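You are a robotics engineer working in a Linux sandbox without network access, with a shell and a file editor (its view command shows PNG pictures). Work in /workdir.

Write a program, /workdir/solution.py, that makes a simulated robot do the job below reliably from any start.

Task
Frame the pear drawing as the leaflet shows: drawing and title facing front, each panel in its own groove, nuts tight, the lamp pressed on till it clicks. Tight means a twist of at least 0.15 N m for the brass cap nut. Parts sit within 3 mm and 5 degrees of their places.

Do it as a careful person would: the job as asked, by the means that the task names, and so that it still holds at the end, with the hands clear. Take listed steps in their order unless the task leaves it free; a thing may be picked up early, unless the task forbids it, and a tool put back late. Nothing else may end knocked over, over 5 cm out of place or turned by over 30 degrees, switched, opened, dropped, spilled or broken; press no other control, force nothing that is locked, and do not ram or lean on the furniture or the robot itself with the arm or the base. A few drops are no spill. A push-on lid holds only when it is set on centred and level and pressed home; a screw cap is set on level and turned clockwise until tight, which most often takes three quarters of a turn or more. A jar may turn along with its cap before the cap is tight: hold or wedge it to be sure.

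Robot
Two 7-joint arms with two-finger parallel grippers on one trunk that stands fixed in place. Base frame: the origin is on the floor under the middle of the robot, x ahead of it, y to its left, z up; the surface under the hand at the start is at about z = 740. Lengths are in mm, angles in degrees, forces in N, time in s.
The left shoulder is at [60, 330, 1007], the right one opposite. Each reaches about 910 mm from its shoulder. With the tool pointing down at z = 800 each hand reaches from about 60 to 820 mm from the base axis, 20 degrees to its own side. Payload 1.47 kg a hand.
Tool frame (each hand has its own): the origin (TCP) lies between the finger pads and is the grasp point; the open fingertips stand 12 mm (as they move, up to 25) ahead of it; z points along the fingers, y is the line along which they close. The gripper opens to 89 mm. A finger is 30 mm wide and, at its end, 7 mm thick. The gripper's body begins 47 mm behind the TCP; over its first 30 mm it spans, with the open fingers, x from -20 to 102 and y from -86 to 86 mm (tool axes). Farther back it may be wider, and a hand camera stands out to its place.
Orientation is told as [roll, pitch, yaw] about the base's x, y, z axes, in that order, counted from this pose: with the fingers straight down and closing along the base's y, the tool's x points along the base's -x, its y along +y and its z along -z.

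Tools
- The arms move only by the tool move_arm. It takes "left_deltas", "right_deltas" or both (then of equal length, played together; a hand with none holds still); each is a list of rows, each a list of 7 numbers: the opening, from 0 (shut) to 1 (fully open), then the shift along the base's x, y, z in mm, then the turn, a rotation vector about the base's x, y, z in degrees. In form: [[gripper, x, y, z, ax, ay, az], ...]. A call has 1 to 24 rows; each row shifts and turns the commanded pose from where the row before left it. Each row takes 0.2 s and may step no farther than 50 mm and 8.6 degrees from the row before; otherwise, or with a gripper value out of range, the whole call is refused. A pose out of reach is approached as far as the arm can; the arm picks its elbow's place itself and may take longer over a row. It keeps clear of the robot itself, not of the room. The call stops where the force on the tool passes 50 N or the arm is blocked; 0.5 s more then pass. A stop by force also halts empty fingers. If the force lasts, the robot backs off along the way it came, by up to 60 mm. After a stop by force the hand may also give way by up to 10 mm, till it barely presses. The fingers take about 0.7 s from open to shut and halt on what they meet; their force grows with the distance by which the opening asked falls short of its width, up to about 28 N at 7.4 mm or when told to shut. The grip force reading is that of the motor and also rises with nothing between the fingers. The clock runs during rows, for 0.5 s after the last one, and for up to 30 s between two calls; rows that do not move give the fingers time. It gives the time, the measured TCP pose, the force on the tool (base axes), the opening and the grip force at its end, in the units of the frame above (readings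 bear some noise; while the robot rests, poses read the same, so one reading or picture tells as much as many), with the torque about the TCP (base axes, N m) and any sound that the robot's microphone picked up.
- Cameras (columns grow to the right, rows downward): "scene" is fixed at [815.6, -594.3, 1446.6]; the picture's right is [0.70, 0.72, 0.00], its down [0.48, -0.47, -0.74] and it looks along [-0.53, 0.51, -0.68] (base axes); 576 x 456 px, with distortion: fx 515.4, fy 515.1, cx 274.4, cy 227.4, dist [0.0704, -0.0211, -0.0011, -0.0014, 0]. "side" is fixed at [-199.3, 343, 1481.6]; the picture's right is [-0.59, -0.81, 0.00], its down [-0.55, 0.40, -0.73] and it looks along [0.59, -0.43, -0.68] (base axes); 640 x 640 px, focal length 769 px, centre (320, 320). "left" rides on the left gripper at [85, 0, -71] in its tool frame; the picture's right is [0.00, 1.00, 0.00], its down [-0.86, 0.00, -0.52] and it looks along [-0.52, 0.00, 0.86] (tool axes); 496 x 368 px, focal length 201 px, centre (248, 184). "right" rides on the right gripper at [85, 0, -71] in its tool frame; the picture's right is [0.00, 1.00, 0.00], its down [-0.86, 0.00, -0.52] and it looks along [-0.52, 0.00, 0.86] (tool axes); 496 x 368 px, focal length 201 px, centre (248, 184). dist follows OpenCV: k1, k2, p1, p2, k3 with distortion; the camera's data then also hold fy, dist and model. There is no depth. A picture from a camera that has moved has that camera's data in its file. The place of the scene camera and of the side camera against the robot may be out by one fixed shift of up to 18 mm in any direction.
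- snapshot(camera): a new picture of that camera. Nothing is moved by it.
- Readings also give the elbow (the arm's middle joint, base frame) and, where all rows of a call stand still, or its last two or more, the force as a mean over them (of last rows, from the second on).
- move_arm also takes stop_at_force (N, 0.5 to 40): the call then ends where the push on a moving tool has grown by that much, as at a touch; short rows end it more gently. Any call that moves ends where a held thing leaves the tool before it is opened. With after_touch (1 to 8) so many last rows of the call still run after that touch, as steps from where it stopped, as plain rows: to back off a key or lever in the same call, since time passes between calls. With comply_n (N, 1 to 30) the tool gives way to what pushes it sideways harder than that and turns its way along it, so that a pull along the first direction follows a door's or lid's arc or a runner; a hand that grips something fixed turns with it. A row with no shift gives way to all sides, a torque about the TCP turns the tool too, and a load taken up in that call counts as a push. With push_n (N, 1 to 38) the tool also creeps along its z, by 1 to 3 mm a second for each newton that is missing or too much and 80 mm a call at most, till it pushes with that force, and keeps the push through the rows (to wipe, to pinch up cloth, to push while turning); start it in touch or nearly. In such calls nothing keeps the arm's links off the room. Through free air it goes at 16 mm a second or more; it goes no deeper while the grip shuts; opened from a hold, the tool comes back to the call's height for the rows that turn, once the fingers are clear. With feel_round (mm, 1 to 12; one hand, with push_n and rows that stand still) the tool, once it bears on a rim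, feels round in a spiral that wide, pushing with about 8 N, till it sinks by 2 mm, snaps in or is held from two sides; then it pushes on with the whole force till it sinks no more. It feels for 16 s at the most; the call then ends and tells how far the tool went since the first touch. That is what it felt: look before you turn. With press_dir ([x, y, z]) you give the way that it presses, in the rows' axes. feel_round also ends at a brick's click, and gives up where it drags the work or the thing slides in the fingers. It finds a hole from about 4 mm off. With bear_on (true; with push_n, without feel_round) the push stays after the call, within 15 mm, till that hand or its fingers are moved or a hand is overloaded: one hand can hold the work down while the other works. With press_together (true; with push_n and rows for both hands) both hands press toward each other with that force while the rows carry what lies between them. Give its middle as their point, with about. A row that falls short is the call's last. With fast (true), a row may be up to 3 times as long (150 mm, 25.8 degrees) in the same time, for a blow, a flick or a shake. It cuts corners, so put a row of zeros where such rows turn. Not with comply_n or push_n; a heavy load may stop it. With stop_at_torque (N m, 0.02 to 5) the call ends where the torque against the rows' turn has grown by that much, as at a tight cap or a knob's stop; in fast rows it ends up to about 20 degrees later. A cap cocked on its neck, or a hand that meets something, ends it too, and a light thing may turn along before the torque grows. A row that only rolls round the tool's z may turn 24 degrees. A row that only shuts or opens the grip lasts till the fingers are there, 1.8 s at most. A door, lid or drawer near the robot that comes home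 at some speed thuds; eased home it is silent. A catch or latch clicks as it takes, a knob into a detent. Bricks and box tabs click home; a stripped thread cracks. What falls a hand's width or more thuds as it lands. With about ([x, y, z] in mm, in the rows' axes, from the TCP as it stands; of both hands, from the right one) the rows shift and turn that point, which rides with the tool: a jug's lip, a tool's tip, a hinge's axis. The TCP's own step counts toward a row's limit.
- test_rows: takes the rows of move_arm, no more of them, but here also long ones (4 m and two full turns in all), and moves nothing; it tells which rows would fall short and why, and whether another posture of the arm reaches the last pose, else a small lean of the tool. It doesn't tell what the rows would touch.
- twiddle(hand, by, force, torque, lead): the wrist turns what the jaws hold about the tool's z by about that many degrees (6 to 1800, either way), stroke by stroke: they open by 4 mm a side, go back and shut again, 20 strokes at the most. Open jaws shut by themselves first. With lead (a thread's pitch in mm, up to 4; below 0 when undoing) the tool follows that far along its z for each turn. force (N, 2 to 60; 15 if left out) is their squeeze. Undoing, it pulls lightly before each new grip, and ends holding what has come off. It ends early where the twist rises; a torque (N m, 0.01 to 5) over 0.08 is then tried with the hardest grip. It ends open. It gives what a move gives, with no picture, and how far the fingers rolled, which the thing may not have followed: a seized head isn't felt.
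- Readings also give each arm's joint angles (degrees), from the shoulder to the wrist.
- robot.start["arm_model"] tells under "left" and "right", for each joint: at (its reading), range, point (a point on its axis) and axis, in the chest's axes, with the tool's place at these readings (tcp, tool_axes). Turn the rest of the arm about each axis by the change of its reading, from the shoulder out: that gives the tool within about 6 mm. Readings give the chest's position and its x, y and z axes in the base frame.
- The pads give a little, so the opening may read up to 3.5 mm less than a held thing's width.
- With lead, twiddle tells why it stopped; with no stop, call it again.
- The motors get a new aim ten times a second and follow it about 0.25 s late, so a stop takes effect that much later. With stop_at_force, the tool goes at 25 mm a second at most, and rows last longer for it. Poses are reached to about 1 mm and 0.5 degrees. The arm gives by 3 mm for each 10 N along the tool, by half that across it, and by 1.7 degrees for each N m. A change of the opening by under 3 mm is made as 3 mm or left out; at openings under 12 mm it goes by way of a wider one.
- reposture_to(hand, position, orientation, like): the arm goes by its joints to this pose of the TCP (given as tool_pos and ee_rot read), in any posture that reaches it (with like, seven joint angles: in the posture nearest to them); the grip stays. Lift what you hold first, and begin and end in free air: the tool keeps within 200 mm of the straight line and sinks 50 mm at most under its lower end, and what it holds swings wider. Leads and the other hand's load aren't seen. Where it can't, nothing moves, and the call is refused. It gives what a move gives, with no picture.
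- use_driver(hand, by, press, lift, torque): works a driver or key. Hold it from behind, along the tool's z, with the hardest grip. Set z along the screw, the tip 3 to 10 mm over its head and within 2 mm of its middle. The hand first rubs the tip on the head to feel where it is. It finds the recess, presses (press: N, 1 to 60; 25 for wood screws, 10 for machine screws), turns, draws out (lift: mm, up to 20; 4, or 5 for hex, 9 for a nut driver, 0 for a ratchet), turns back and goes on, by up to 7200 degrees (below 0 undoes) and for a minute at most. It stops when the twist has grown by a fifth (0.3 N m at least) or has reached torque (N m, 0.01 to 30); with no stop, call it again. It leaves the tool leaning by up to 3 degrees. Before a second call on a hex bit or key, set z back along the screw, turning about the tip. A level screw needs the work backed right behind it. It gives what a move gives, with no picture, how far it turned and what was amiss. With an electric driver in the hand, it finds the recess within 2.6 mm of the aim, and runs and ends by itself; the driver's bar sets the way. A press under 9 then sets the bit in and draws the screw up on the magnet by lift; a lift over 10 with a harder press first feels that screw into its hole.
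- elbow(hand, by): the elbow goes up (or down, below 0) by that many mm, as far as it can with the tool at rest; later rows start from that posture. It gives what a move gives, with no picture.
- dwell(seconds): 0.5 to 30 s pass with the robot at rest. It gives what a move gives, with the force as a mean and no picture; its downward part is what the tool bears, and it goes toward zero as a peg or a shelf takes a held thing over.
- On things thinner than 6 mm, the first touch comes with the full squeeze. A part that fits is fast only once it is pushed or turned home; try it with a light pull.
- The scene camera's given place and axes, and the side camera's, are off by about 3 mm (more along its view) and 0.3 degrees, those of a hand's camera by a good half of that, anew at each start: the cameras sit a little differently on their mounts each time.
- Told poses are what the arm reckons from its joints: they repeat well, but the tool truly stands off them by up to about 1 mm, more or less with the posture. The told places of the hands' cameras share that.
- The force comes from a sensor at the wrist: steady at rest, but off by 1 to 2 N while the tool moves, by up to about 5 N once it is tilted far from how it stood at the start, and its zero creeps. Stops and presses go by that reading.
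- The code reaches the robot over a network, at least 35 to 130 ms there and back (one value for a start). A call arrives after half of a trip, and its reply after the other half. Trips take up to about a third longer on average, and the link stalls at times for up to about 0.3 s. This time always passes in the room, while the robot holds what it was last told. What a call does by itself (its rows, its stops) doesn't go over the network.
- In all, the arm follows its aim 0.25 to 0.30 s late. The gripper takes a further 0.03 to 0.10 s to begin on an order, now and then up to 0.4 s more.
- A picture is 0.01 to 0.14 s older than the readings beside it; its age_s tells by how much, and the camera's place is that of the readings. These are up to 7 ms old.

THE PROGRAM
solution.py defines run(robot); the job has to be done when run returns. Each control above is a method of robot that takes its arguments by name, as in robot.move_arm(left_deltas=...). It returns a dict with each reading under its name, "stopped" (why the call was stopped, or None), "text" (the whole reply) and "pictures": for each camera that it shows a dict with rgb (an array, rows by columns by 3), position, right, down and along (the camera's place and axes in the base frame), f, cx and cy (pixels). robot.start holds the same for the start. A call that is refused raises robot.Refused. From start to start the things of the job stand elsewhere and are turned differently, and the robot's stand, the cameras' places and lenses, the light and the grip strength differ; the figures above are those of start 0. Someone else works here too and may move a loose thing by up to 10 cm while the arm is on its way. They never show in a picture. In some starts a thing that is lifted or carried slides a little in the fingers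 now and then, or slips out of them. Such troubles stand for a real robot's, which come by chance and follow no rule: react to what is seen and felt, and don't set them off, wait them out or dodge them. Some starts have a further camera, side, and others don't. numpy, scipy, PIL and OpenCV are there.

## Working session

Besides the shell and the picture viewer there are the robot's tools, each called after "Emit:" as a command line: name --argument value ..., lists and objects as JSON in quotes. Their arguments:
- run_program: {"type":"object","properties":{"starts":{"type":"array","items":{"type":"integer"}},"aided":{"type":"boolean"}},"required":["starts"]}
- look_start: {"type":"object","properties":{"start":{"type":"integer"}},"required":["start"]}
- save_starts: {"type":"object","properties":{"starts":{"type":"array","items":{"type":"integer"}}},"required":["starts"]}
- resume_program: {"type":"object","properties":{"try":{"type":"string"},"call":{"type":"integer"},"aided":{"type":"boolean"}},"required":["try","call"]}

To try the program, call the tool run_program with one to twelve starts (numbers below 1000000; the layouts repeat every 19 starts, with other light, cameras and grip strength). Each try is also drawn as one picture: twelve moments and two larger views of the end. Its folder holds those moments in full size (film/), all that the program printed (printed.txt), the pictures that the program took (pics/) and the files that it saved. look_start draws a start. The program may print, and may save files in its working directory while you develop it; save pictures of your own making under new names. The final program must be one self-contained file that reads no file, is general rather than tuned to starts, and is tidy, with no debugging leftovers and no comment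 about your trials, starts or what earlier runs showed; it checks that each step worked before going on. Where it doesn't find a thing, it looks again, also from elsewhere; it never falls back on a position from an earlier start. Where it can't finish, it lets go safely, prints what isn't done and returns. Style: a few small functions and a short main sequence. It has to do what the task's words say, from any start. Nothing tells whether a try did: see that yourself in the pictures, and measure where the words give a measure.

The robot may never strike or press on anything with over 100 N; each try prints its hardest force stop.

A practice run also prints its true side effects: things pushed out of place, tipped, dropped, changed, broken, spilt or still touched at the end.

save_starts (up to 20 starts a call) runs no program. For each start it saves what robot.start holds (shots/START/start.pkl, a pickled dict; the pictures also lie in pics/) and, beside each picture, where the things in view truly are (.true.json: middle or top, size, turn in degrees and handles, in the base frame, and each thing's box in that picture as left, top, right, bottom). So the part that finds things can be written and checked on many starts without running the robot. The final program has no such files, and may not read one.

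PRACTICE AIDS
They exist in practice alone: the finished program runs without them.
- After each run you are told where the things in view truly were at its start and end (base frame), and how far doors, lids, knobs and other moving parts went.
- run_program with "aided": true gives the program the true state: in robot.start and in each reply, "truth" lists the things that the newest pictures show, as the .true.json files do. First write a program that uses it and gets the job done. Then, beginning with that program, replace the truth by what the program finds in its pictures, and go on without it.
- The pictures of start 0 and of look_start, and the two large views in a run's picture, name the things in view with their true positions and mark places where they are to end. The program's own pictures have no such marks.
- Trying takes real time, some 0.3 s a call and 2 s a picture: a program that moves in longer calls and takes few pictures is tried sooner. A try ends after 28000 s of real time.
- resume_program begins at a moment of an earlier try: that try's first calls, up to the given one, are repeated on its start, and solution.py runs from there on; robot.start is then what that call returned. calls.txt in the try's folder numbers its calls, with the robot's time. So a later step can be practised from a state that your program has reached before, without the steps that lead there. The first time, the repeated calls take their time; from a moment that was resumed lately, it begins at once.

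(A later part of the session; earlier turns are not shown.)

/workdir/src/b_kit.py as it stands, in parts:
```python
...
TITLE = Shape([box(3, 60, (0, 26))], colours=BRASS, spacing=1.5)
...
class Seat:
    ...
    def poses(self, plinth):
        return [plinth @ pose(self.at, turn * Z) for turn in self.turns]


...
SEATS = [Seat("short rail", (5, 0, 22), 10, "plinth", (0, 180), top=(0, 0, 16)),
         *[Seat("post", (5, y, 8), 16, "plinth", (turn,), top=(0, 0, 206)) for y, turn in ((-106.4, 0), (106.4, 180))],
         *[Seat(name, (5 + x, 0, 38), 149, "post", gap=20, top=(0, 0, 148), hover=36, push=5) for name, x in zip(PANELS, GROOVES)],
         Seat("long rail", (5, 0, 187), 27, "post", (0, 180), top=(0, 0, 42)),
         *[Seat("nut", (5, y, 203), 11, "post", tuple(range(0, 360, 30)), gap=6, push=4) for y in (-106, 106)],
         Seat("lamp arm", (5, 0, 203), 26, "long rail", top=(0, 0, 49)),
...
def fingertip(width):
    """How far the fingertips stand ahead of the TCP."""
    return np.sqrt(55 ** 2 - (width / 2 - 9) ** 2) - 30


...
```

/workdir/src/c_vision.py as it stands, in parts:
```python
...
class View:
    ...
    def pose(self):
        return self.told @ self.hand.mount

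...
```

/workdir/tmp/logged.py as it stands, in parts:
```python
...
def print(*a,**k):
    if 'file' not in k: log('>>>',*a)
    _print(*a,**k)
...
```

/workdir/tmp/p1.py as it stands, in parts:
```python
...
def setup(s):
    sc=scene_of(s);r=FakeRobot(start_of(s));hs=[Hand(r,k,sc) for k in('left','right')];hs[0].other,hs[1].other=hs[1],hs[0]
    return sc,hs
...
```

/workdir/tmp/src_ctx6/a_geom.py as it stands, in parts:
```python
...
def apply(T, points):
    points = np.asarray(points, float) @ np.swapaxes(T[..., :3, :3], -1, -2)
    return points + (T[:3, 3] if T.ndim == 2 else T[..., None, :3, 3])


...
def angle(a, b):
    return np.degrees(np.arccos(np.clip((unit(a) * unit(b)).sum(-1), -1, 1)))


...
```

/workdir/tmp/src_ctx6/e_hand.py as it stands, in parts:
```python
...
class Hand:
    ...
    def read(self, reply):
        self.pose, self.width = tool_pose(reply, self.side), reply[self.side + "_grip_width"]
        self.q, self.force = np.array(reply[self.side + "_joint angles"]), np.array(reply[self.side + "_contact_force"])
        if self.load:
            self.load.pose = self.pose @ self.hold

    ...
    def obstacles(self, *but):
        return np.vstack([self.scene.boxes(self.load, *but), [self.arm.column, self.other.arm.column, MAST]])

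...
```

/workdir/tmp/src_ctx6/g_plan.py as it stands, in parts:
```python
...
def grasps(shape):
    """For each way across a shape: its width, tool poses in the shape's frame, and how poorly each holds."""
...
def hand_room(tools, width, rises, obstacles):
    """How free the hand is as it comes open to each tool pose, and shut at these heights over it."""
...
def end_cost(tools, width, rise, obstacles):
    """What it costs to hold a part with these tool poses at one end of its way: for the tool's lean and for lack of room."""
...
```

```bash
cd /workdir && cat build.py tmp/logged.py tmp/x1.py dry.py; cat cl.sh lg.sh; cat tmp/s2.py
```

```text
import glob,sys
src=''.join(open(f).read() for f in sorted(glob.glob('/workdir/src/*.py')))
if len(sys.argv)>1: src+='\n'+open(sys.argv[1]).read()
open('/workdir/solution.py','w').write(src)
import pickle,time,os
_T0=time.time();_S={'clock':0,'n':0,'snaps':[],'k':0}
def log(*a):
    with open('log.txt','a') as f: print(f"{_S['clock']:6.0f} #{_S['n']}",*a,file=f)
def _r(v,n=1): return np.round(np.asarray(v,float),n).tolist()
def _pr(T): return _r(np.r_[T[:3,3],gap(pose(),T)[1]])
def _rel(A,B): return _r(np.r_[gap(A,B)],1)
_vi=View.__init__
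def _init(s,picture,hand,rb):
    _vi(s,picture,hand,rb);s.raw=({k:picture[k] for k in('rgb','position','right','down','along','f','cx','cy')},hand.side,rb);s.truth=_S.get('truth')
View.__init__=_init
_call=Hand.call
def _c(s,control,**a):
    rows=a.get(s.side+'_deltas');_S['n']+=1
    r=getattr(s.robot,control)(**a);_S['clock']=r['clock']
    extra={k:r[k] for k in r if not k.startswith(('left_','right_','left j','right j','chest','text','stopped','pict','clock','truth','stops','head'))}
    if control!='snapshot':
        with open('calls.log','a') as f: print(f"{r['clock']:6.0f} #{_S['n']}",s.side[0],control,len(rows or ()),a.get('stop_at_force',''),r[s.side+'_tool_pos'],r[s.side+'_ee_rot'],'F',r[s.side+'_contact_force'],'M',r[s.side+'_moment'],'w',r[s.side+'_grip_width'],'q',_r(r[s.side+'_joint angles'],0),r['stopped'] or '',extra or '',file=f)
    if extra or r['stopped'] and "row's line" not in r['stopped'] or control=='twiddle': log('   !',s.side,control,r[s.side+'_tool_pos'],r[s.side+'_contact_force'],r[s.side+'_moment'],r['stopped'],extra)
    class R:
        pass
    real=s.robot;fake=R();setattr(fake,control,lambda **k:r);s.robot=fake
    try: return _call(s,control,**a)
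    finally: s.robot=real
Hand.call=_c
def _state(hands):
    sc=hands[0].scene
    return dict(board=sc.board,leaflet=sc.leaflet.pose,rack=sc.rack,parts=[(p.pose,SEATS.index(p.seat) if p.seat else None) for p in sc.parts],mounts={h.side:h.mount for h in hands})
_find=Scene.find
def _f(s,views):
    _S['k']+=1;pickle.dump([v.raw for v in views],open('survey.pk' if not s.known else f"resurvey{_S['k']}.pk",'wb'));_find(s,views)
    log('survey',len(views),_r(s.board[:2,3]),[(p.name,None if p.pose is None else _r(p.middle,0)) for p in s.parts if not p.seat and p.name not in PANELS])
Scene.find=_f
_np=next_plan
def next_plan(hands,name):
    pickle.dump(_state(hands),open(f"state{_S['n']}.pk",'wb'));t=time.time()
    p=_np(hands,name);a,b=p.part.pose@p.tool,p.goal@p.tool
    log(f"PLAN {p.part.name} {p.hand.side} c{p.cost:.0f} w{p.width:.0f} lean {angle(a[:3,2],-Z):.0f}/{angle(b[:3,2],-Z):.0f} tip{_r(apply(p.tool,(0,0,fingertip(p.width))),0)} to {p.seat.name} {_r(p.goal[:3,3],0)} ({time.time()-t:.0f}s, real {time.time()-_T0:.0f})")
    return p
_fo=fit_one
_pick=pick
def pick(plan):
    global fit_one
    def fo(shape,T,sigma,views,blockers,reaches=(5,3,2,1.5)):
        F=_fo(shape,T,sigma,views,blockers,reaches);log('  seen',_rel(T,F),'support %.2f'%support(shape,F,views,blockers))
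        pickle.dump(dict(views=[v.raw for v in views],state=_state([plan.hand,plan.hand.other]),part=plan.hand.scene.parts.index(plan.part),T=F),open(f"m{_S['n']}.pk",'wb'));return F
    fit_one=fo
    try: _pick(plan)
    finally: fit_one=_fo
_measure=measure
def measure(plan,views,sigma,frame,guesses):
    st=_state([plan.hand,plan.hand.other]);T,goal=_measure(plan,views,sigma,frame,guesses);b=plan.hand.scene.others(plan.part)
    log('  meas d',_rel(plan.part.pose,T),'goal',_r(goal[:3,3]-plan.goal[:3,3]),'off',_rel(goal,T),'sup',[round(support(plan.part.shape,T,[v],b),2).item() for v in views],_tr(plan.part,T,views))
    pickle.dump(dict(views=[v.raw for v in views],backs=[v.backdrop and v.backdrop.raw for v in views],truth=[v.truth for v in views],state=st,part=plan.hand.scene.parts.index(plan.part),T=T,goal=plan.goal,seat=SEATS.index(plan.seat) if plan.seat in SEATS else None,sigma=sigma,frame=frame,guesses=guesses,side=plan.hand.side),open(f"m{_S['n']}.pk",'wb'))
    return T,goal
_print=print
def print(*a,**k):
    if 'file' not in k: log('>>>',*a)
    _print(*a,**k)
_snap=Hand.snap
def _s(s):
    _S['n']+=1;real=s.robot
    class R:
        def snapshot(_,**k):
            r=real.snapshot(**k);_S['truth']=r.get('truth');return r
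    s.robot=R()
    try: return _snap(s)
    finally: s.robot=real
def _tr(part,T,views):
    ts=[t for v in views for t in (v.truth or ()) if isinstance(t,dict) and part.name.split()[0] in t['name'] and 'centre' in t]
    if not ts: return ''
    c=apply(T,(part.shape.corners.min(0)+part.shape.corners.max(0))/2);t=min(ts,key=lambda t:norm(c-t['centre']))
    return f"err {_r(c-t['centre'])} tilt {t.get('tilt')}"
_press=press
def press(hands,plan,goal,height):
    log('  press',plan.part.name,_r(height),'top',_r(apply(goal,plan.seat.top)));_press(hands,plan,goal,height)
_dip=dip
def dip(plan,aim,height):
    _dip(plan,aim,height);h=plan.hand
    log('  dip aim',_r(aim-plan.goal[:3,3]),'foot',_r(plan.part.pose[:3,3]-plan.goal[:3,3]),'F',_r(h.force))
Hand.snap=_s
import pickle,time,os
_T0=time.time();_S={'clock':0,'n':0,'snaps':[],'k':0}
def log(*a):
    with open('log.txt','a') as f: print(f"{_S['clock']:6.0f} #{_S['n']}",*a,file=f)
def _r(v,n=1): return np.round(np.asarray(v,float),n).tolist()
def _pr(T): return _r(np.r_[T[:3,3],gap(pose(),T)[1]])
def _rel(A,B): return _r(np.r_[gap(A,B)],1)
_vi=View.__init__
def _init(s,picture,hand,rb):
    _vi(s,picture,hand,rb);s.raw=({k:picture[k] for k in('rgb','position','right','down','along','f','cx','cy')},hand.side,rb);s.truth=_S.get('truth')
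View.__init__=_init
_call=Hand.call
def _c(s,control,**a):
    rows=a.get(s.side+'_deltas');_S['n']+=1
    r=getattr(s.robot,control)(**a);_S['clock']=r['clock']
    extra={k:r[k] for k in r if not k.startswith(('left_','right_','left j','right j','chest','text','stopped','pict','clock','truth','stops'))}
    if control!='snapshot':
        with open('calls.log','a') as f: print(f"{r['clock']:6.0f} #{_S['n']}",s.side[0],control,len(rows or ()),a.get('stop_at_force',''),r[s.side+'_tool_pos'],r[s.side+'_ee_rot'],'F',r[s.side+'_contact_force'],'M',r[s.side+'_moment'],'w',r[s.side+'_grip_width'],'q',_r(r[s.side+'_joint angles'],0),r['stopped'] or '',extra or '',file=f)
    if extra or r['stopped'] and "row's line" not in r['stopped'] or control=='twiddle': log('   !',s.side,control,r[s.side+'_tool_pos'],r[s.side+'_contact_force'],r[s.side+'_moment'],r['stopped'],extra)
    class R:
        pass
    real=s.robot;fake=R();setattr(fake,control,lambda **k:r);s.robot=fake
    try: return _call(s,control,**a)
    finally: s.robot=real
Hand.call=_c
def _state(hands):
    sc=hands[0].scene
    return dict(board=sc.board,leaflet=sc.leaflet.pose,rack=sc.rack,parts=[(p.pose,SEATS.index(p.seat) if p.seat else None) for p in sc.parts],mounts={h.side:h.mount for h in hands})
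_find=Scene.find
def _f(s,views):
    _S['k']+=1;pickle.dump([v.raw for v in views],open('survey.pk' if not s.known else f"resurvey{_S['k']}.pk",'wb'));_find(s,views)
    log('survey',len(views),_r(s.board[:2,3]),[(p.name,None if p.pose is None else _r(p.middle,0)) for p in s.parts if not p.seat and p.name not in PANELS])
Scene.find=_f
_np=next_plan
def next_plan(hands,name):
    pickle.dump(_state(hands),open(f"state{_S['n']}.pk",'wb'));t=time.time()
    p=_np(hands,name);a,b=p.part.pose@p.tool,p.goal@p.tool
    log(f"PLAN {p.part.name} {p.hand.side} c{p.cost:.0f} w{p.width:.0f} lean {angle(a[:3,2],-Z):.0f}/{angle(b[:3,2],-Z):.0f} tip{_r(apply(p.tool,(0,0,fingertip(p.width))),0)} to {p.seat.name} {_r(p.goal[:3,3],0)} ({time.time()-t:.0f}s, real {time.time()-_T0:.0f})")
    return p
_fo=fit_one
_pick=pick
def pick(plan):
    global fit_one
    def fo(shape,T,sigma,views,blockers,reaches=(5,3,2,1.5)):
        F=_fo(shape,T,sigma,views,blockers,reaches);log('  seen',_rel(T,F),'support %.2f'%support(shape,F,views,blockers))
        pickle.dump(dict(views=[v.raw for v in views],state=_state([plan.hand,plan.hand.other]),part=plan.hand.scene.parts.index(plan.part),T=F),open(f"m{_S['n']}.pk",'wb'));return F
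    fit_one=fo
    try: _pick(plan)
    finally: fit_one=_fo
_measure=measure
def measure(plan,views,sigma,frame,guesses):
    st=_state([plan.hand,plan.hand.other]);T,goal=_measure(plan,views,sigma,frame,guesses);b=plan.hand.scene.others(plan.part)
    log('  meas d',_rel(plan.part.pose,T),'goal',_r(goal[:3,3]-plan.goal[:3,3]),'off',_rel(goal,T),'sup',[round(support(plan.part.shape,T,[v],b),2).item() for v in views],_tr(plan.part,T,views))
    pickle.dump(dict(views=[v.raw for v in views],backs=[v.backdrop and v.backdrop.raw for v in views],truth=[v.truth for v in views],state=st,part=plan.hand.scene.parts.index(plan.part),T=T,goal=plan.goal,seat=SEATS.index(plan.seat) if plan.seat in SEATS else None,sigma=sigma,frame=frame,guesses=guesses,side=plan.hand.side),open(f"m{_S['n']}.pk",'wb'))
    return T,goal
_print=print
def print(*a,**k):
    if 'file' not in k: log('>>>',*a)
    _print(*a,**k)
_snap=Hand.snap
def _s(s):
    _S['n']+=1;real=s.robot
    class R:
        def snapshot(_,**k):
            r=real.snapshot(**k);_S['truth']=r.get('truth');return r
    s.robot=R()
    try: return _snap(s)
    finally: s.robot=real
def _tr(part,T,views):
    ts=[t for v in views for t in (v.truth or ()) if isinstance(t,dict) and part.name.split()[0] in t['name'] and 'centre' in t]
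    if not ts: return ''
    c=apply(T,(part.shape.corners.min(0)+part.shape.corners.max(0))/2);t=min(ts,key=lambda t:norm(c-t['centre']))
    return f"err {_r(c-t['centre'])} tilt {t.get('tilt')}"
_press=press
def press(hands,plan,goal,height):
    log('  press',plan.part.name,_r(height),'top',_r(apply(goal,plan.seat.top)));_press(hands,plan,goal,height)
_dip=dip
def dip(plan,aim,height):
    _dip(plan,aim,height);h=plan.hand
    log('  dip aim',_r(aim-plan.goal[:3,3]),'foot',_r(plan.part.pose[:3,3]-plan.goal[:3,3]),'F',_r(h.force))
Hand.snap=_s
def _nopanel(sc): return sc.board is not None and norm(sc.board[:2,3]-(500,-45))>20
_np2=next_plan
def next_plan(hands,name):
    sc=hands[0].scene
    if name in PANELS and _nopanel(sc):
        ghosts=boxes_of(p for p in sc.parts if p.name in PANELS)
        for p in sc.parts:
            if p.name in PANELS: p.seat=[s for s in SEATS if s.name==p.name][0];p.pose=p.seat.poses(sc.board)[0]
        _o=sc.others;sc.others=lambda *b:np.vstack([_o(*b),ghosts])
        name=sc.empty()[0].name
    return _np2(hands,name)
_ins=insert;_done=set();_Q=[]
def insert(plan,cameras):
    hand,part,seat=plan.hand,plan.part,plan.seat
    if seat in SEATS and part.name not in _done:
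        _done.add(part.name)
        if part.name in('backing board','clear pane'): _Q[:]=[(0,2.5,0),(2.5,0,0)]
        if part.name in('nut','lamp arm','lamp','title') and _nopanel(hand.scene):
            hand.carry([raised(plan.goal,seat.depth+20)],step=5,stop_at_force=8)
            push,seat.push=seat.push,4
            g=line_up(plan,cameras);log('SCAN',part.name)
            for o in ((0,0),(1,0),(-1,0),(0,1),(0,-1),(2,0),(-2,0),(0,2),(0,-2)):
                dip(plan,g[:3,3]+(*o,0),max(seat.depth-10,seat.gap-3))
                hand.move([raised(hand.pose,g[2,3]+seat.depth+6-part.pose[2,3])],step=10)
            seat.push=push;log('END SCAN')
    return _ins(plan,cameras)
_dip2=dip
def dip(plan,aim,height):
    _dip2(plan,aim+(_Q.pop(0) if _Q else 0),height)
"""dry run of solution.py on a kinematic fake robot: python dry.py LAYOUT"""
import sys,os,pickle,numpy as np
os.makedirs('/tmp/dry'+sys.argv[1],exist_ok=True);os.chdir('/tmp/dry'+sys.argv[1])
for f in('log.txt','calls.log'):
    if os.path.exists(f): os.remove(f)
s=int(sys.argv[1]);G={'__name__':'sol'};exec(compile(open('/workdir/solution.py').read(),'solution.py','exec'),G);globals().update({k:v for k,v in G.items() if k[0]!='_' and k!='print'})
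class Robot:
    class Refused(Exception): pass
    def __init__(r):
        r.start=pickle.load(open(f'/workdir/shots/{s}/start.pkl','rb'));r.t=0;r.n=0
        r.arm={k:Arm(r.start,k) for k in('left','right')};r.q={k:np.array(r.start[k+'_joint angles']) for k in r.arm}
        r.T={k:tool_pose(r.start,k) for k in r.arm};r.w={k:88.7 for k in r.arm}
    def rep(r,**k):
        d=dict(clock=r.t,stopped=None,text='');r.n+=1
        for h in r.arm:
            d.update({h+'_tool_pos':r.T[h][:3,3].round(1).tolist(),h+'_ee_rot':Rotation.from_matrix(r.T[h][:3,:3]@np.diag([-1.,1,-1])).as_euler('xyz',degrees=True).round(2).tolist(),h+'_grip_width':r.w[h],h+'_joint angles':r.q[h].tolist(),h+'_contact_force':[0,0,0],h+'_moment':[0,0,0]})
        d.update(k);return d
    def move_arm(r,left_deltas=None,right_deltas=None,stop_at_force=None,**k):
        h='left' if left_deltas else 'right';rows=left_deltas or right_deltas;assert len(rows)<=24
        f=sys._getframe();names=[]
        while f:
            names.append(f.f_code.co_name)
            if f.f_code.co_name=='pick' and 'plan' in f.f_locals: plan=f.f_locals['plan']
            f=f.f_back
        for row in rows:
            assert norm(np.array(row[1:4]))<=50 and norm(np.array(row[4:]))<=8.6
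            r.T[h]=pose(r.T[h][:3,3]+row[1:4],pose(turn=row[4:])[:3,:3]@r.T[h][:3,:3]);r.q[h]=r.arm[h].solve(r.T[h][None],r.q[h])[0][0];r.t+=.2
        if row[0]>0: r.w[h]=row[0]*88.7
        elif 'grip' in names: r.w[h]=plan.width if 'pick' in names else 0
        r.t+=.6
        if 'press' in names and stop_at_force: return r.rep(stopped="row's line",heard='snap')
        return r.rep()
    def reposture_to(r,hand,position,orientation,like):
        r.T[hand]=tool_pose({'a_tool_pos':position,'a_ee_rot':orientation},'a');r.q[hand]=np.array(like);r.t+=3;return r.rep()
    def twiddle(r,hand,**k): r.t+=150;r.w[hand]=36;return r.rep(stopped='the twist at the wrist rose to the torque asked for',**{'fingers rolled':2100})
    def dwell(r,**k): return r.rep()
    def snapshot(r,camera):
        C=r.T[camera]@CAMERA;r.t+=.6
        return r.rep(pictures={camera:dict(rgb=np.full((368,496,3),99,np.uint8),position=C[:3,3],right=C[:3,0],down=C[:3,1],along=C[:3,2],f=201,cx=248,cy=184)})
B,L,P=pickle.load(open(f'/workdir/tmp/scene{s}.pk','rb'))
def find(sc,views):
    if not sc.known:
        sc.board=sc.plinth.pose=sc.holders.pose=B;sc.leaflet.pose=L;sc.known=True
        for p,T in zip(sc.parts,P): p.pose=T
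        sc.rack={p.name:p.pose for p in sc.parts}
Scene.find=find;G['find_board']=lambda v:B;G['support']=lambda *a:np.float64(.6)
r=Robot();G['run'](r);print(s,'clock',round(r.t),'calls',r.n)
cl () 
{ 
    awk -v a=$2 -v b=$3 '{n=substr($2,2)+0} n>=a && n<=b' runs/$1/calls.log | sed 's/, / /g; s/q \[[^]]*\]//; s/stopped in row/STOP/; s/(.*hand): the force on the tool//; s/move_arm //' | cut -c1-${4:-125}
}
# lg RUN from to : compact log
lg(){ awk -v a=$2 -v b=$3 '{n=substr($2,2)+0} n>=a && n<=b' runs/$1/log.txt | cut -c8- | sed 's/, / /g; s/-0\.0/0/g; s/\.0\b//g; s/  */ /g; s/\b0\./\./g; s/ tilt / t/' | cut -c1-${4:-135}; }
exec(open('/workdir/dev.py').read())
ims=[];size=int(sys.argv[1]);W=int(sys.argv[2])
for a in sys.argv[3:]:
    s,n,ks=a.split(':');m=mload(glob.glob(f'/workdir/runs/*_start{s}/m{n}.pk')[-1]);p=m['part']
    for k in map(int,ks):
        if k>=len(m['views']): continue
        v=m['views'][k];c=v.project(apply(m['T'],p.shape.middle));sz=size if k else size*2;sz=min(sz,360);c=np.clip(c,sz/2,v.size-sz/2);crop=np.r_[c-sz/2,c+sz/2]
        for it in ([],[(p.shape,m['T'])]+[t for t in m['scene'].fixed() if t.name in('plinth',)]):
            im=cv2.resize(overlay(v,it,W/sz,grown(m['scene'].others(p),-.3),crop=crop),(W,W));cv2.putText(im,a,(3,18),0,.6,(0,0,255),2);ims.append(im)
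montage(ims,'/workdir/tmp/m1.png',4)
```

```bash
cd /workdir; ls runs | tail -30
```

```text
022_start11
022_start12
022_start13
022_start14
022_start15
022_start16
022_start17
023_start6
024_start6
025_start20
025_start22
025_start25
026_start1
026_start16
026_start2
027_start1
027_start16
027_start2
028_start19
028_start21
028_start23
028_start24
028_start26
028_start27
028_start28
028_start29
028_start31
028_start32
028_start33
028_start37
```

```bash
cd /workdir && cat tmp/p7.py; echo ----; cat tmp/h3.py; echo ----; cat dev.py; grep -h "PLAN title" runs/028_*/log.txt | cut -c8-100 | head -40
```

```text
exec(open('/workdir/tmp/p1.py').read().split("if __name__")[0])
for s in map(int,sys.argv[1:]):
    scene_of(s,True);sc,hs=setup(s);n=0;out=[]
    errs=[terr(p,s) for p in sc.parts[:9] if p.name not in HOMES]
    while sc.empty() and n<20:
        n+=1;name=sc.empty()[0].name
        try: p=next_plan(hs,name)
        except Trouble as e:
            out.append(str(e));part=[q for q in sc.parts if q.name==name and not q.seat][0];seat=sc.empty()[0]
            part.pose,part.seat=seat.poses(sc.board)[0],seat;continue
        if p.cost>45 or p.seat is REST: out.append(f"{p.part.name} c{p.cost:.0f}{' REST'*(p.seat is REST)}")
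        p.part.pose,p.part.seat=p.goal,None if p.seat is REST else p.seat
    print(s,errs,out,flush=True)
----
exec(open('/workdir/dev.py').read())
import re
def qs(s):
    q={};out=[]
    for l in open(f'/workdir/runs/028_start{s}/calls.log'):
        side=l.split()[2];q[side]=np.array(eval(re.search(r'q (\[[^]]*\])',l).group(1)));w=float(re.search(r' w ([\d.]+)',l).group(1));q[side+'w']=w
        out.append((int(l.split()[1][1:]),side,dict(q),'other arm' in l,l))
    return out
names=['hand']*13+['cam']*2+['upper','elbow','fore','fore2','wrist','flange','column']
for s in (19,21,23,24,26,27,28,29,31,32,33,37):
    st=start_of(s);A={'l':Arm(st,'left'),'r':Arm(st,'right')};rows=[]
    for n,side,q,bad,l in qs(s):
        if len(q)<4: continue
        B={k:np.vstack([A[k].tools(q[k][None])[0]@hand_boxes(q[k+'w']),A[k].boxes(q[k][None])[0],[A[k].column]]) for k in A}
        o='l' if side=='r' else 'r';d=separation(B[side][:,None],B[o],150);i=d.argmin();j=separation(B[o][:,None],B[side][i:i+1],150).argmin()
        rows.append((round(d[i]),n,side,names[i],names[j],bad))
    good=sorted(r for r in rows if not r[5])
    print(s,'BAD',[r[:5] for r in rows if r[5]][:5],'good',[r[:5] for r in list({r[2:5]:r for r in good[::-1] if r[0]<45}.values())])
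----
import sys,glob,pickle,time
sys.path.insert(0,'/workdir')
for _f in sorted(glob.glob('/workdir/src/*.py')): exec(compile(open(_f).read(),_f,'exec'))
from tools import load,montage,truth,lastrun
np.set_printoptions(precision=2,suppress=True,linewidth=200)
def tool(p,yaw=0,pitch=0,roll=0): return pose(p,Rotation.from_euler('xyz',[roll,pitch,yaw],degrees=True).as_matrix()@np.diag([-1.,1,-1]))
class FakeHand:
    def __init__(s,side='right'): s.mount=pose();s.side=side;s.backdrop=None
def survey_views(s):
    f=sorted(glob.glob(f'/workdir/runs/*_start{s}/survey.pk'))[-1]
    hs={k:FakeHand(k) for k in('left','right')}
    return [View(p,hs[k],rb) for p,k,rb in load(f)]
COLS=[(255,255,0),(255,0,255),(0,255,255),(0,0,255),(255,100,0),(255,255,255),(0,255,0),(0,128,255)]
def overlay(v,items,s=2,blockers=NO_BOXES,crop=None):
    im=cv2.resize(np.clip(v.image[...,::-1],0,255).astype(np.uint8),None,fx=s,fy=s,interpolation=cv2.INTER_CUBIC)
    for k,t in enumerate(items):
        sh,T=(t.shape,t.pose) if isinstance(t,Thing) else t
        if T is None: continue
        for x,y in (v.edges(sh,T,blockers)[1]+.5)*s-.5: cv2.circle(im,(int(x+.5),int(y+.5)),0 if s<3 else 1,COLS[k%8],-1)
    return im if crop is None else im[int(crop[1]*s):int(crop[3]*s),int(crop[0]*s):int(crop[2]*s)]
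def vortho(v,o,u,w,ur,wr,s=1,grid=100):
    a=np.arange(ur[0],ur[1],1/s);b=np.arange(wr[0],wr[1],1/s)
    P=np.array(o)+a[None,:,None]*np.array(u)+b[:,None,None]*np.array(w)
    q=v.project(P).astype(np.float32)
    im=np.clip(cv2.remap(v.image[...,::-1].copy(),q[...,0],q[...,1],cv2.INTER_CUBIC),0,255).astype(np.uint8)
    for t in np.arange(np.ceil(ur[0]/grid)*grid,ur[1],grid):
        x=int((t-ur[0])*s); cv2.putText(im,str(int(t)),(x-8,12),0,.35,(255,255,0))
        for k in np.arange(np.ceil(wr[0]/grid)*grid,wr[1],grid): cv2.circle(im,(x,int((k-wr[0])*s)),1,(255,255,0),-1)
    for t in np.arange(np.ceil(wr[0]/grid)*grid,wr[1],grid): cv2.putText(im,str(int(t)),(2,int((t-wr[0])*s)+4),0,.35,(255,255,0))
    return im
def pr(T): return None if T is None else np.r_[T[:3,3],gap(pose(),T)[1]].round(1).tolist()
def plinth_at(s): return np.array([t['centre'][:2] for t in truth(s%19) if 'plinth' in t['name']][0]+[746])
def start_of(s): return load(f'/workdir/shots/{s%19}/start.pkl')
def calib(s):
    vs=survey_views(s);return vs,calibrate(find_board(vs[:2]),vs)
ALL=[0,1,2,3,4,5,6,7,8,9,10,11,12,14,15,16,17,18]
def pfit(build,p,views,sigma=None,blockers=NO_BOXES,reaches=(4,3,2,1.5,1.5)):
    """build(p)->lines (n,2,3) in base frame, and boxes that hide"""
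    p=np.array(p,float);p0=p.copy();sigma=np.ones(len(p))*5 if sigma is None else np.array(sigma,float)
    for reach in reaches:
        L,Bx=build(p);L=np.array(L);n=np.maximum(1,norm(L[:,1]-L[:,0])//2).astype(int)
        k=np.repeat(np.arange(len(L)),n);sh=np.concatenate([(np.arange(m)+1)/(m+1) for m in n])[:,None]
        pts=lambda q:(lambda M:M[k,0]*(1-sh)+M[k,1]*sh)(np.array(build(q)[0]))
        P=pts(p);J=np.stack([(pts(p+.01*e)-P)/.01 for e in np.eye(len(p))],-1);al=unit(L[k,1]-L[k,0]);F=[]
        for v in views:
            ok=v.shows(P,np.vstack([blockers,grown(np.array(Bx).reshape(-1,4,4),-.15)]))
            px=v.project(P[ok]);nm=unit(v.project(P[ok]+al[ok])-px)[:,::-1]*(1,-1)
            F.append((np.einsum('ni,nij->nj',v.pull(P[ok],nm),J[ok]),*v.steps(px,nm,reach,POST)))
        p+=robust_step(*map(np.concatenate,zip(*F)),reach,sigma,p-p0)
    return p
def boxes_lines(bs): return [e for b in bs for e in box_edges(b)]
def scene_of(s,fresh=False):
    import os
    f=f'/workdir/tmp/scene{s}.pk';sc=Scene()
    if fresh or not os.path.exists(f):
        vs=survey_views(s);sc.board=find_board(vs[:2]);sc.find(vs)
        pickle.dump((sc.board,sc.leaflet.pose,[p.pose for p in sc.parts]),open(f,'wb'))
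    B,sc.leaflet.pose,P=load(f);sc.board=sc.plinth.pose=sc.holders.pose=B;sc.known=True
    for p,T in zip(sc.parts,P): p.pose=T
    return sc
TN={'short rail':'short','long rail':'long','lamp':'picture lamp','nut':'nut','post':'post'}
def terr(t,s):
    if t.pose is None: return None
    c=apply(t.pose,(t.shape.corners.min(0)+t.shape.corners.max(0))/2)
    C=apply(t.pose,t.shape.corners);c2=(C.min(0)+C.max(0))/2
    tr=[x for x in truth(s%19) if TN.get(t.name,t.name) in x['name']]
    return round(float(min([min(norm(c-x['centre']),norm(c2-x['centre'])) for x in tr])),1)
def mload(f):
    m=load(f);st=m['state'];sc=Scene();sc.board=sc.plinth.pose=sc.holders.pose=st['board'];sc.leaflet.pose=st['leaflet'];sc.known=True;sc.rack=st.get('rack')
    for p,(T,k) in zip(sc.parts,st['parts']): p.pose,p.seat=T,None if k is None else SEATS[k]
    hs={k:FakeHand(k) for k in('left','right')}
    for k in hs: hs[k].mount=st['mounts'][k];hs[k].scene=sc
    m['views']=[View(p,hs[k],rb) for p,k,rb in m['views']]
    for v,b in zip(m['views'],m.get('backs',())): v.backdrop=b and View(b[0],hs[b[1]],b[2])
    m['scene']=sc;m['part']=sc.parts[m['part']];m['hands']=hs
    return m
def mshow(run,ns,s=2,plain=False,cols=2,size=None):
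    ims=[]
    for n in ns:
        m=mload(glob.glob(f'/workdir/runs/{run}*/m{n}.pk')[0]);p=m['part']
        for v in m['views']:
            c=v.project(apply(m['T'],p.shape.middle));crop=None
            if size: c=np.clip(c,size/2,v.size-size/2);crop=np.r_[c-size/2,c+size/2]
            if plain: ims.append(overlay(v,[],s,crop=crop))
            ims.append(overlay(v,[(p.shape,m['T'])]+([] if size else [m['scene'].plinth]),s,m['scene'].others(p,m['scene'].plinth),crop=crop))
    montage(ims,'/workdir/tmp/m1.png',cols)
#494 PLAN title right c51 w60 lean 35/35 tip[8.0, 0.0, 22.0] to title [369.0, -95.0, 760.0] (
#516 PLAN title right c51 w60 lean 35/35 tip[8.0, 0.0, 22.0] to title [368.0, -95.0, 760.0] (
#538 PLAN title right c51 w60 lean 35/35 tip[8.0, 0.0, 22.0] to title [368.0, -95.0, 760.0] (
#560 PLAN title right c51 w60 lean 35/35 tip[8.0, 0.0, 22.0] to title [369.0, -96.0, 760.0] (
#583 PLAN title right c51 w60 lean 35/35 tip[8.0, 0.0, 22.0] to title [368.0, -95.0, 760.0] (
#606 PLAN title right c51 w60 lean 35/35 tip[8.0, 0.0, 22.0] to title [369.0, -95.0, 760.0] (
#629 PLAN title right c51 w60 lean 35/35 tip[8.0, 0.0, 22.0] to title [369.0, -96.0, 760.0] (
#650 PLAN title right c51 w60 lean 35/35 tip[8.0, 0.0, 22.0] to title [368.0, -95.0, 760.0] (
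#671 PLAN title right c51 w60 lean 35/35 tip[8.0, 0.0, 22.0] to title [369.0, -95.0, 760.0] (
#589 PLAN title right c60 w60 lean 30/30 tip[3.0, 0.0, 19.0] to title [468.0, -45.0, 760.0] (
#656 PLAN title left c63 w3 lean 0/0 tip[0.0, 0.0, 13.0] to rest [374.0, 11.0, 746.0] (19s, r
#682 PLAN title right c60 w60 lean 30/30 tip[3.0, 0.0, 19.0] to title [468.0, -45.0, 760.0] (
#705 PLAN title right c63 w3 lean 0/0 tip[0.0, 0.0, 13.0] to rest [347.0, 106.0, 746.0] (18s,
#748 PLAN title right c63 w3 lean 0/0 tip[0.0, 0.0, 13.0] to rest [370.0, -65.0, 746.0] (19s,
#773 PLAN title left c63 w3 lean 0/0 tip[0.0, 0.0, 13.0] to rest [346.0, -26.0, 746.0] (18s, 
#456 PLAN title right c60 w60 lean 30/30 tip[3.0, 0.0, 19.0] to title [469.0, -44.0, 760.0] (
#757 PLAN title right c60 w60 lean 30/30 tip[3.0, 0.0, 19.0] to title [469.0, -44.0, 760.0] (
#801 PLAN title right c60 w60 lean 30/30 tip[3.0, 0.0, 19.0] to title [469.0, -44.0, 760.0] (
#828 PLAN title right c63 w3 lean 0/0 tip[0.0, 0.0, 13.0] to rest [361.0, -51.0, 746.0] (18s,
#854 PLAN title right c60 w60 lean 30/30 tip[3.0, 0.0, 19.0] to title [469.0, -44.0, 760.0] (
#877 PLAN title right c60 w60 lean 30/30 tip[3.0, 0.0, 19.0] to title [469.0, -45.0, 760.0] (
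#903 PLAN title right c63 w3 lean 0/0 tip[0.0, 0.0, 13.0] to rest [344.0, -28.0, 746.0] (17s,
#929 PLAN title right c60 w60 lean 30/30 tip[3.0, 0.0, 19.0] to title [469.0, -44.0, 760.0] (
#958 PLAN title right c63 w3 lean 0/0 tip[0.0, 0.0, 13.0] to rest [348.0, -89.0, 746.0] (18s,
#388 PLAN title right c52 w60 lean 45/45 tip[8.0, 0.0, 22.0] to title [469.0, -95.0, 760.0] (
#411 PLAN title right c52 w60 lean 45/45 tip[8.0, 0.0, 22.0] to title [470.0, -94.0, 760.0] (
#388 PLAN title left c63 w3 lean 0/0 tip[0.0, 0.0, 13.0] to rest [326.0, -5.0, 746.0] (33s, r
#417 PLAN title left c49 w60 lean 45/45 tip[8.0, 0.0, 22.0] to title [419.0, -45.0, 760.0] (1
#386 PLAN title right c63 w3 lean 0/0 tip[0.0, 0.0, 13.0] to rest [314.0, 5.0, 746.0] (32s, r
#415 PLAN title right c48 w60 lean 45/45 tip[8.0, 0.0, 22.0] to title [419.0, 4.0, 760.0] (1s
#436 PLAN title right c63 w3 lean 0/0 tip[0.0, 0.0, 13.0] to rest [323.0, 5.0, 746.0] (25s, r
#463 PLAN title right c63 w3 lean 0/0 tip[0.0, 0.0, 13.0] to rest [329.0, -88.0, 746.0] (19s,
#487 PLAN title right c63 w3 lean 0/0 tip[0.0, 0.0, 13.0] to rest [290.0, 59.0, 746.0] (23s, 
#513 PLAN title right c63 w3 lean 0/0 tip[0.0, 0.0, 13.0] to rest [304.0, 88.0, 746.0] (21s, 
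#539 PLAN title right c63 w3 lean 0/0 tip[0.0, 0.0, 13.0] to rest [325.0, 10.0, 746.0] (21s, 
#566 PLAN title left c63 w3 lean 0/0 tip[0.0, 0.0, 13.0] to rest [335.0, 141.0, 746.0] (22s, 
#592 PLAN title left c63 w3 lean 0/0 tip[0.0, 0.0, 13.0] to rest [320.0, 112.0, 746.0] (19s, 
#620 PLAN title right c63 w3 lean 0/0 tip[0.0, 0.0, 13.0] to rest [305.0, 23.0, 746.0] (17s, 
#423 PLAN title right c63 w3 lean 0/0 tip[0.0, 0.0, 13.0] to rest [263.0, -60.0, 746.0] (28s,
#452 PLAN title left c48 w60 lean 45/45 tip[8.0, 0.0, 22.0] to title [369.0, -45.0, 760.0] (0
```

```bash
cd /workdir && python tmp/h3.py | cut -c1-420; cat tmp/p1.py; grep -h "other arm" runs/028_*/calls.log | head -3 | cut -c1-600
```

```text
19 BAD [(42, 498, 'r', 'hand', 'column'), (34, 520, 'r', 'hand', 'column'), (35, 542, 'r', 'flange', 'upper'), (55, 564, 'r', 'flange', 'upper'), (49, 587, 'r', 'flange', 'upper')] good [(37, 203, 'r', 'cam', 'hand'), (41, 43, 'l', 'hand', 'hand'), (10, 654, 'l', 'upper', 'flange'), (42, 499, 'l', 'column', 'hand'), (35, 364, 'r', 'hand', 'hand'), (18, 651, 'r', 'cam', 'cam'), (37, 580, 'r', 'wrist', 'hand'), (36, 60
21 BAD [] good [(44, 617, 'r', 'fore', 'hand'), (41, 128, 'r', 'hand', 'hand'), (27, 428, 'l', 'hand', 'hand'), (42, 635, 'r', 'wrist', 'hand'), (29, 596, 'r', 'flange', 'upper'), (35, 8, 'r', 'flange', 'cam'), (28, 679, 'r', 'wrist', 'flange'), (24, 593, 'r', 'flange', 'column'), (7, 687, 'r', 'cam', 'cam')]
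23 BAD [] good [(25, 720, 'r', 'hand', 'hand'), (16, 760, 'r', 'flange', 'column'), (41, 86, 'r', 'upper', 'flange'), (44, 82, 'r', 'elbow', 'fore2'), (20, 296, 'l', 'hand', 'hand'), (29, 754, 'r', 'fore', 'hand'), (18, 463, 'r', 'flange', 'upper'), (31, 939, 'l', 'upper', 'flange'), (27, 8, 'r', 'flange', 'cam'), (17, 886, 'r', 'cam', 'cam')]
24 BAD [(29, 392, 'r', 'flange', 'column')] good [(24, 414, 'r', 'flange', 'upper'), (26, 205, 'l', 'hand', 'hand'), (30, 203, 'r', 'hand', 'hand'), (28, 393, 'l', 'upper', 'flange')]
26 BAD [] good [(37, 408, 'l', 'cam', 'hand'), (44, 234, 'l', 'flange', 'upper'), (42, 322, 'r', 'hand', 'hand'), (40, 35, 'r', 'hand', 'cam'), (28, 288, 'l', 'hand', 'hand')]
27 BAD [(-15, 417, 'r', 'flange', 'hand')] good [(17, 416, 'r', 'hand', 'hand'), (39, 236, 'l', 'cam', 'hand'), (38, 544, 'r', 'flange', 'hand'), (30, 401, 'l', 'hand', 'hand'), (-7, 446, 'r', 'cam', 'cam'), (26, 496, 'r', 'cam', 'wrist'), (21, 549, 'r', 'cam', 'hand')]
28 BAD [(26, 457, 'l', 'flange', 'upper')] good [(40, 141, 'l', 'cam', 'hand'), (36, 290, 'r', 'hand', 'hand'), (38, 220, 'r', 'cam', 'hand'), (42, 228, 'l', 'hand', 'cam'), (25, 648, 'r', 'flange', 'hand'), (37, 192, 'r', 'flange', 'cam'), (37, 102, 'l', 'hand', 'hand'), (0, 574, 'r', 'hand', 'cam'), (18, 197, 'r', 'cam', 'cam'), (33, 527, 'r', 'wrist', 'hand')]
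29 BAD [] good [(37, 87, 'r', 'hand', 'hand'), (17, 337, 'l', 'hand', 'hand'), (16, 119, 'r', 'upper', 'flange'), (28, 115, 'l', 'flange', 'upper')]
31 BAD [] good [(43, 52, 'r', 'hand', 'hand'), (26, 121, 'l', 'hand', 'hand'), (39, 456, 'r', 'cam', 'hand'), (35, 8, 'r', 'hand', 'cam')]
32 BAD [] good [(35, 38, 'r', 'hand', 'hand'), (44, 428, 'l', 'cam', 'hand'), (41, 321, 'r', 'flange', 'cam'), (35, 50, 'l', 'hand', 'hand'), (43, 173, 'l', 'column', 'flange'), (30, 168, 'l', 'upper', 'wrist'), (20, 164, 'l', 'upper', 'flange'), (20, 161, 'r', 'flange', 'upper'), (25, 36, 'l', 'flange', 'hand'), (3, 13, 'l', 'cam', 'cam'), (2, 608, 'l', 'hand', 'cam')]
33 BAD [] good [(39, 387, 'r', 'hand', 'hand'), (-16, 14, 'l', 'cam', 'hand'), (20, 227, 'l', 'hand', 'hand'), (37, 323, 'r', 'flange', 'cam'), (43, 141, 'l', 'elbow', 'fore2'), (43, 3, 'l', 'hand', 'flange'), (5, 916, 'r', 'cam', 'cam'), (39, 834, 'r', 'cam', 'elbow'), (-7, 792, 'r', 'cam', 'hand'), (23, 943, 'r', 'hand', 'cam'), (37, 849, 'r', 'wrist', 'hand'), (37, 794, 'r', 'flange', 'elbow'), (36, 88, 'l', 'flan
37 BAD [] good [(35, 283, 'l', 'hand', 'hand'), (35, 429, 'l', 'cam', 'cam'), (30, 78, 'r', 'hand', 'hand'), (36, 380, 'r', 'hand', 'cam'), (32, 104, 'r', 'cam', 'hand'), (13, 113, 'r', 'upper', 'fore2'), (30, 106, 'r', 'cam', 'cam'), (12, 114, 'l', 'fore2', 'upper')]
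exec(open('/workdir/dev.py').read())
class FakeRobot:
    def __init__(s,st): s.start=st
def setup(s):
    sc=scene_of(s);r=FakeRobot(start_of(s));hs=[Hand(r,k,sc) for k in('left','right')];hs[0].other,hs[1].other=hs[1],hs[0]
    return sc,hs
def show(p):
    if p is None: return 'NONE'
    a,b=p.part.pose@p.tool,p.goal@p.tool
    return f"{p.hand.side[0]} c{p.cost:.0f} w{p.width:.0f} lean {angle(a[:3,2],-Z):.0f}/{angle(b[:3,2],-Z):.0f} tip{apply(p.tool,(0,0,fingertip(p.width))).round()} seat{p.seat.at[1]}"
if __name__=='__main__':
  for s in map(int,sys.argv[1:]):
    sc,hs=setup(s);print('==',s,sc.board[:2,3].round());n=0
    while sc.empty() and n<20:
        n+=1;t=time.time();name=sc.empty()[0].name
        try: p=next_plan(hs,name)
        except Trouble as e:
            print('  ',e);part=[q for q in sc.parts if q.name==name and not q.seat][0];seat=sc.empty()[0]
            part.pose,part.seat=seat.poses(sc.board)[0],seat;continue
        if len(sys.argv)<4 or p.cost>30 or p.seat is REST: print(f'  {p.part.name:10}',show(p),f'{time.time()-t:.0f}s','REST '+str((apply(p.goal,p.part.shape.middle)-sc.board[:3,3]).round()) if p.seat is REST else '')
        p.part.pose,p.part.seat=p.goal,None if p.seat is REST else p.seat
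  1113 #498 r move_arm 3  [209.8, 146.4, 818.3] [-6.9, -29.7, 6.9] F [0.3, 0.8, 0.3] M [-0.09, 0.07, -0.06] w 72.0 q [53.0, 23.0, 33.0, 119.0, -55.0, 56.0, -64.0]  {'right hand out of reach, approached as far as the arm can': 'row 2 (row 2: the arm would meet the other arm; short by 25.0 mm and 4.0 degrees)'}
  1163 #520 r move_arm 7  [215.2, 171.6, 848.5] [-3.7, -32.2, 4.2] F [0.3, 0.9, 0.3] M [-0.09, 0.08, -0.06] w 72.0 q [57.0, 22.0, 30.0, 115.0, -54.0, 58.0, -63.0]  {'right hand out of reach, approached as far as the arm can': 'row 7 (row 7: the arm would meet the other arm; short by 26.0 mm and 4.0 degrees)'}
  1214 #542 r move_arm 9  [239.9, 170.0, 907.0] [-8.6, -36.2, 7.2] F [0.4, 0.6, 0.7] M [-0.05, 0.13, -0.06] w 72.0 q [49.0, 20.0, 39.0, 110.0, -55.0, 69.0, -70.0]  {'right hand out of reach, approached as far as the arm can': 'row 7 (row 7: the arm would meet the other arm; short by 21.0 mm and 2.0 degrees)'}
```

```bash
cd /workdir && cp -r src tmp/src_ctx7 && cat ed.py && cat > tmp/k1.py <<'E'
exec(open('/workdir/tmp/p1.py').read().split("if __name__")[0])
sc,hs=setup(1)
for seat in SEATS[:-1]:
    p=[q for q in sc.parts if q.name==seat.name and not q.seat][0];p.pose,p.seat=seat.poses(sc.board)[0],seat
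part=[q for q in sc.parts if q.name=='title'][0];seat=SEATS[-1];goal=sc.board@pose((-31,0,15))
ob=hs[0].obstacles(part)
for width,tools,poor in grasps(TITLE):
    c=end_cost(goal@tools,width,32,ob);c0=end_cost(part.pose@tools,width,45,ob);ok=np.flatnonzero(np.isfinite(c))
    print(width,len(tools),len(ok));seen={}
    for k in ok[np.argsort((c+poor)[ok])]:
        T=goal@tools[k];key=(round(angle(T[:3,2],-Z)),'above' if T[2,0]>0 else 'below')
        if key in seen: continue
        seen[key]=1;print(key,'poor %.1f end %.1f start %.1f'%(poor[k],c[k],c0[k]),'tip',apply(tools[k],(0,0,fingertip(width))).round(1),'room',hand_room(T[None],width,[0,32],ob).round(1))
E
python tmp/k1.py
```

```text
def sub(f,*pairs):
    s=open('/workdir/src/'+f).read()
    for a,b in zip(pairs[::2],pairs[1::2]):
        assert a in s,(f,a)
        s=s.replace(a,b)
    open('/workdir/src/'+f,'w').write(s)
def between(f,a,b,new):
    s=open('/workdir/src/'+f).read();i=s.index(a);j=s.index(b,i+1) if b else len(s)
    open('/workdir/src/'+f,'w').write(s[:i]+new+s[j:])
3.0 3392 0
60.0 9792 28
(50, 'below') poor 32.9 end 5.3 start inf tip [ 7.3  0.  22.5] room [4.]
(45, 'below') poor 31.3 end 7.3 start inf tip [ 9.8  0.  20.2] room [2.]
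(60, 'above') poor 31.3 end 7.3 start 9.0 tip [ 6.6  0.  23. ] room [3.]
(70, 'above') poor 28.6 end 10.4 start inf tip [ 6.2  0.  23.5] room [2.]
(50, 'above') poor 32.9 end 6.1 start 6.1 tip [ 7.3  0.  22.5] room [3.]
(75, 'above') poor 29.9 end 11.3 start inf tip [ 6.3  0.  23.7] room [2.]
(55, 'above') poor 34.9 end 6.7 start 8.4 tip [ 7.   0.  22.8] room [3.]
(35, 'below') poor 37.2 end 4.7 start 4.7 tip [ 6.   0.  20.1] room [3.]
(40, 'below') poor 37.2 end 5.1 start 6.8 tip [ 5.7  0.  20.2] room [3.]
(65, 'above') poor 32.9 end 9.7 start inf tip [ 6.2  0.  23.4] room [2.]
(30, 'below') poor 37.2 end 6.0 start 3.5 tip [ 6.3  0.  20.1] room [2.]
(25, 'below') poor 43.8 end 5.7 start 2.7 tip [ 0.6  0.  18.8] room [2.]
```

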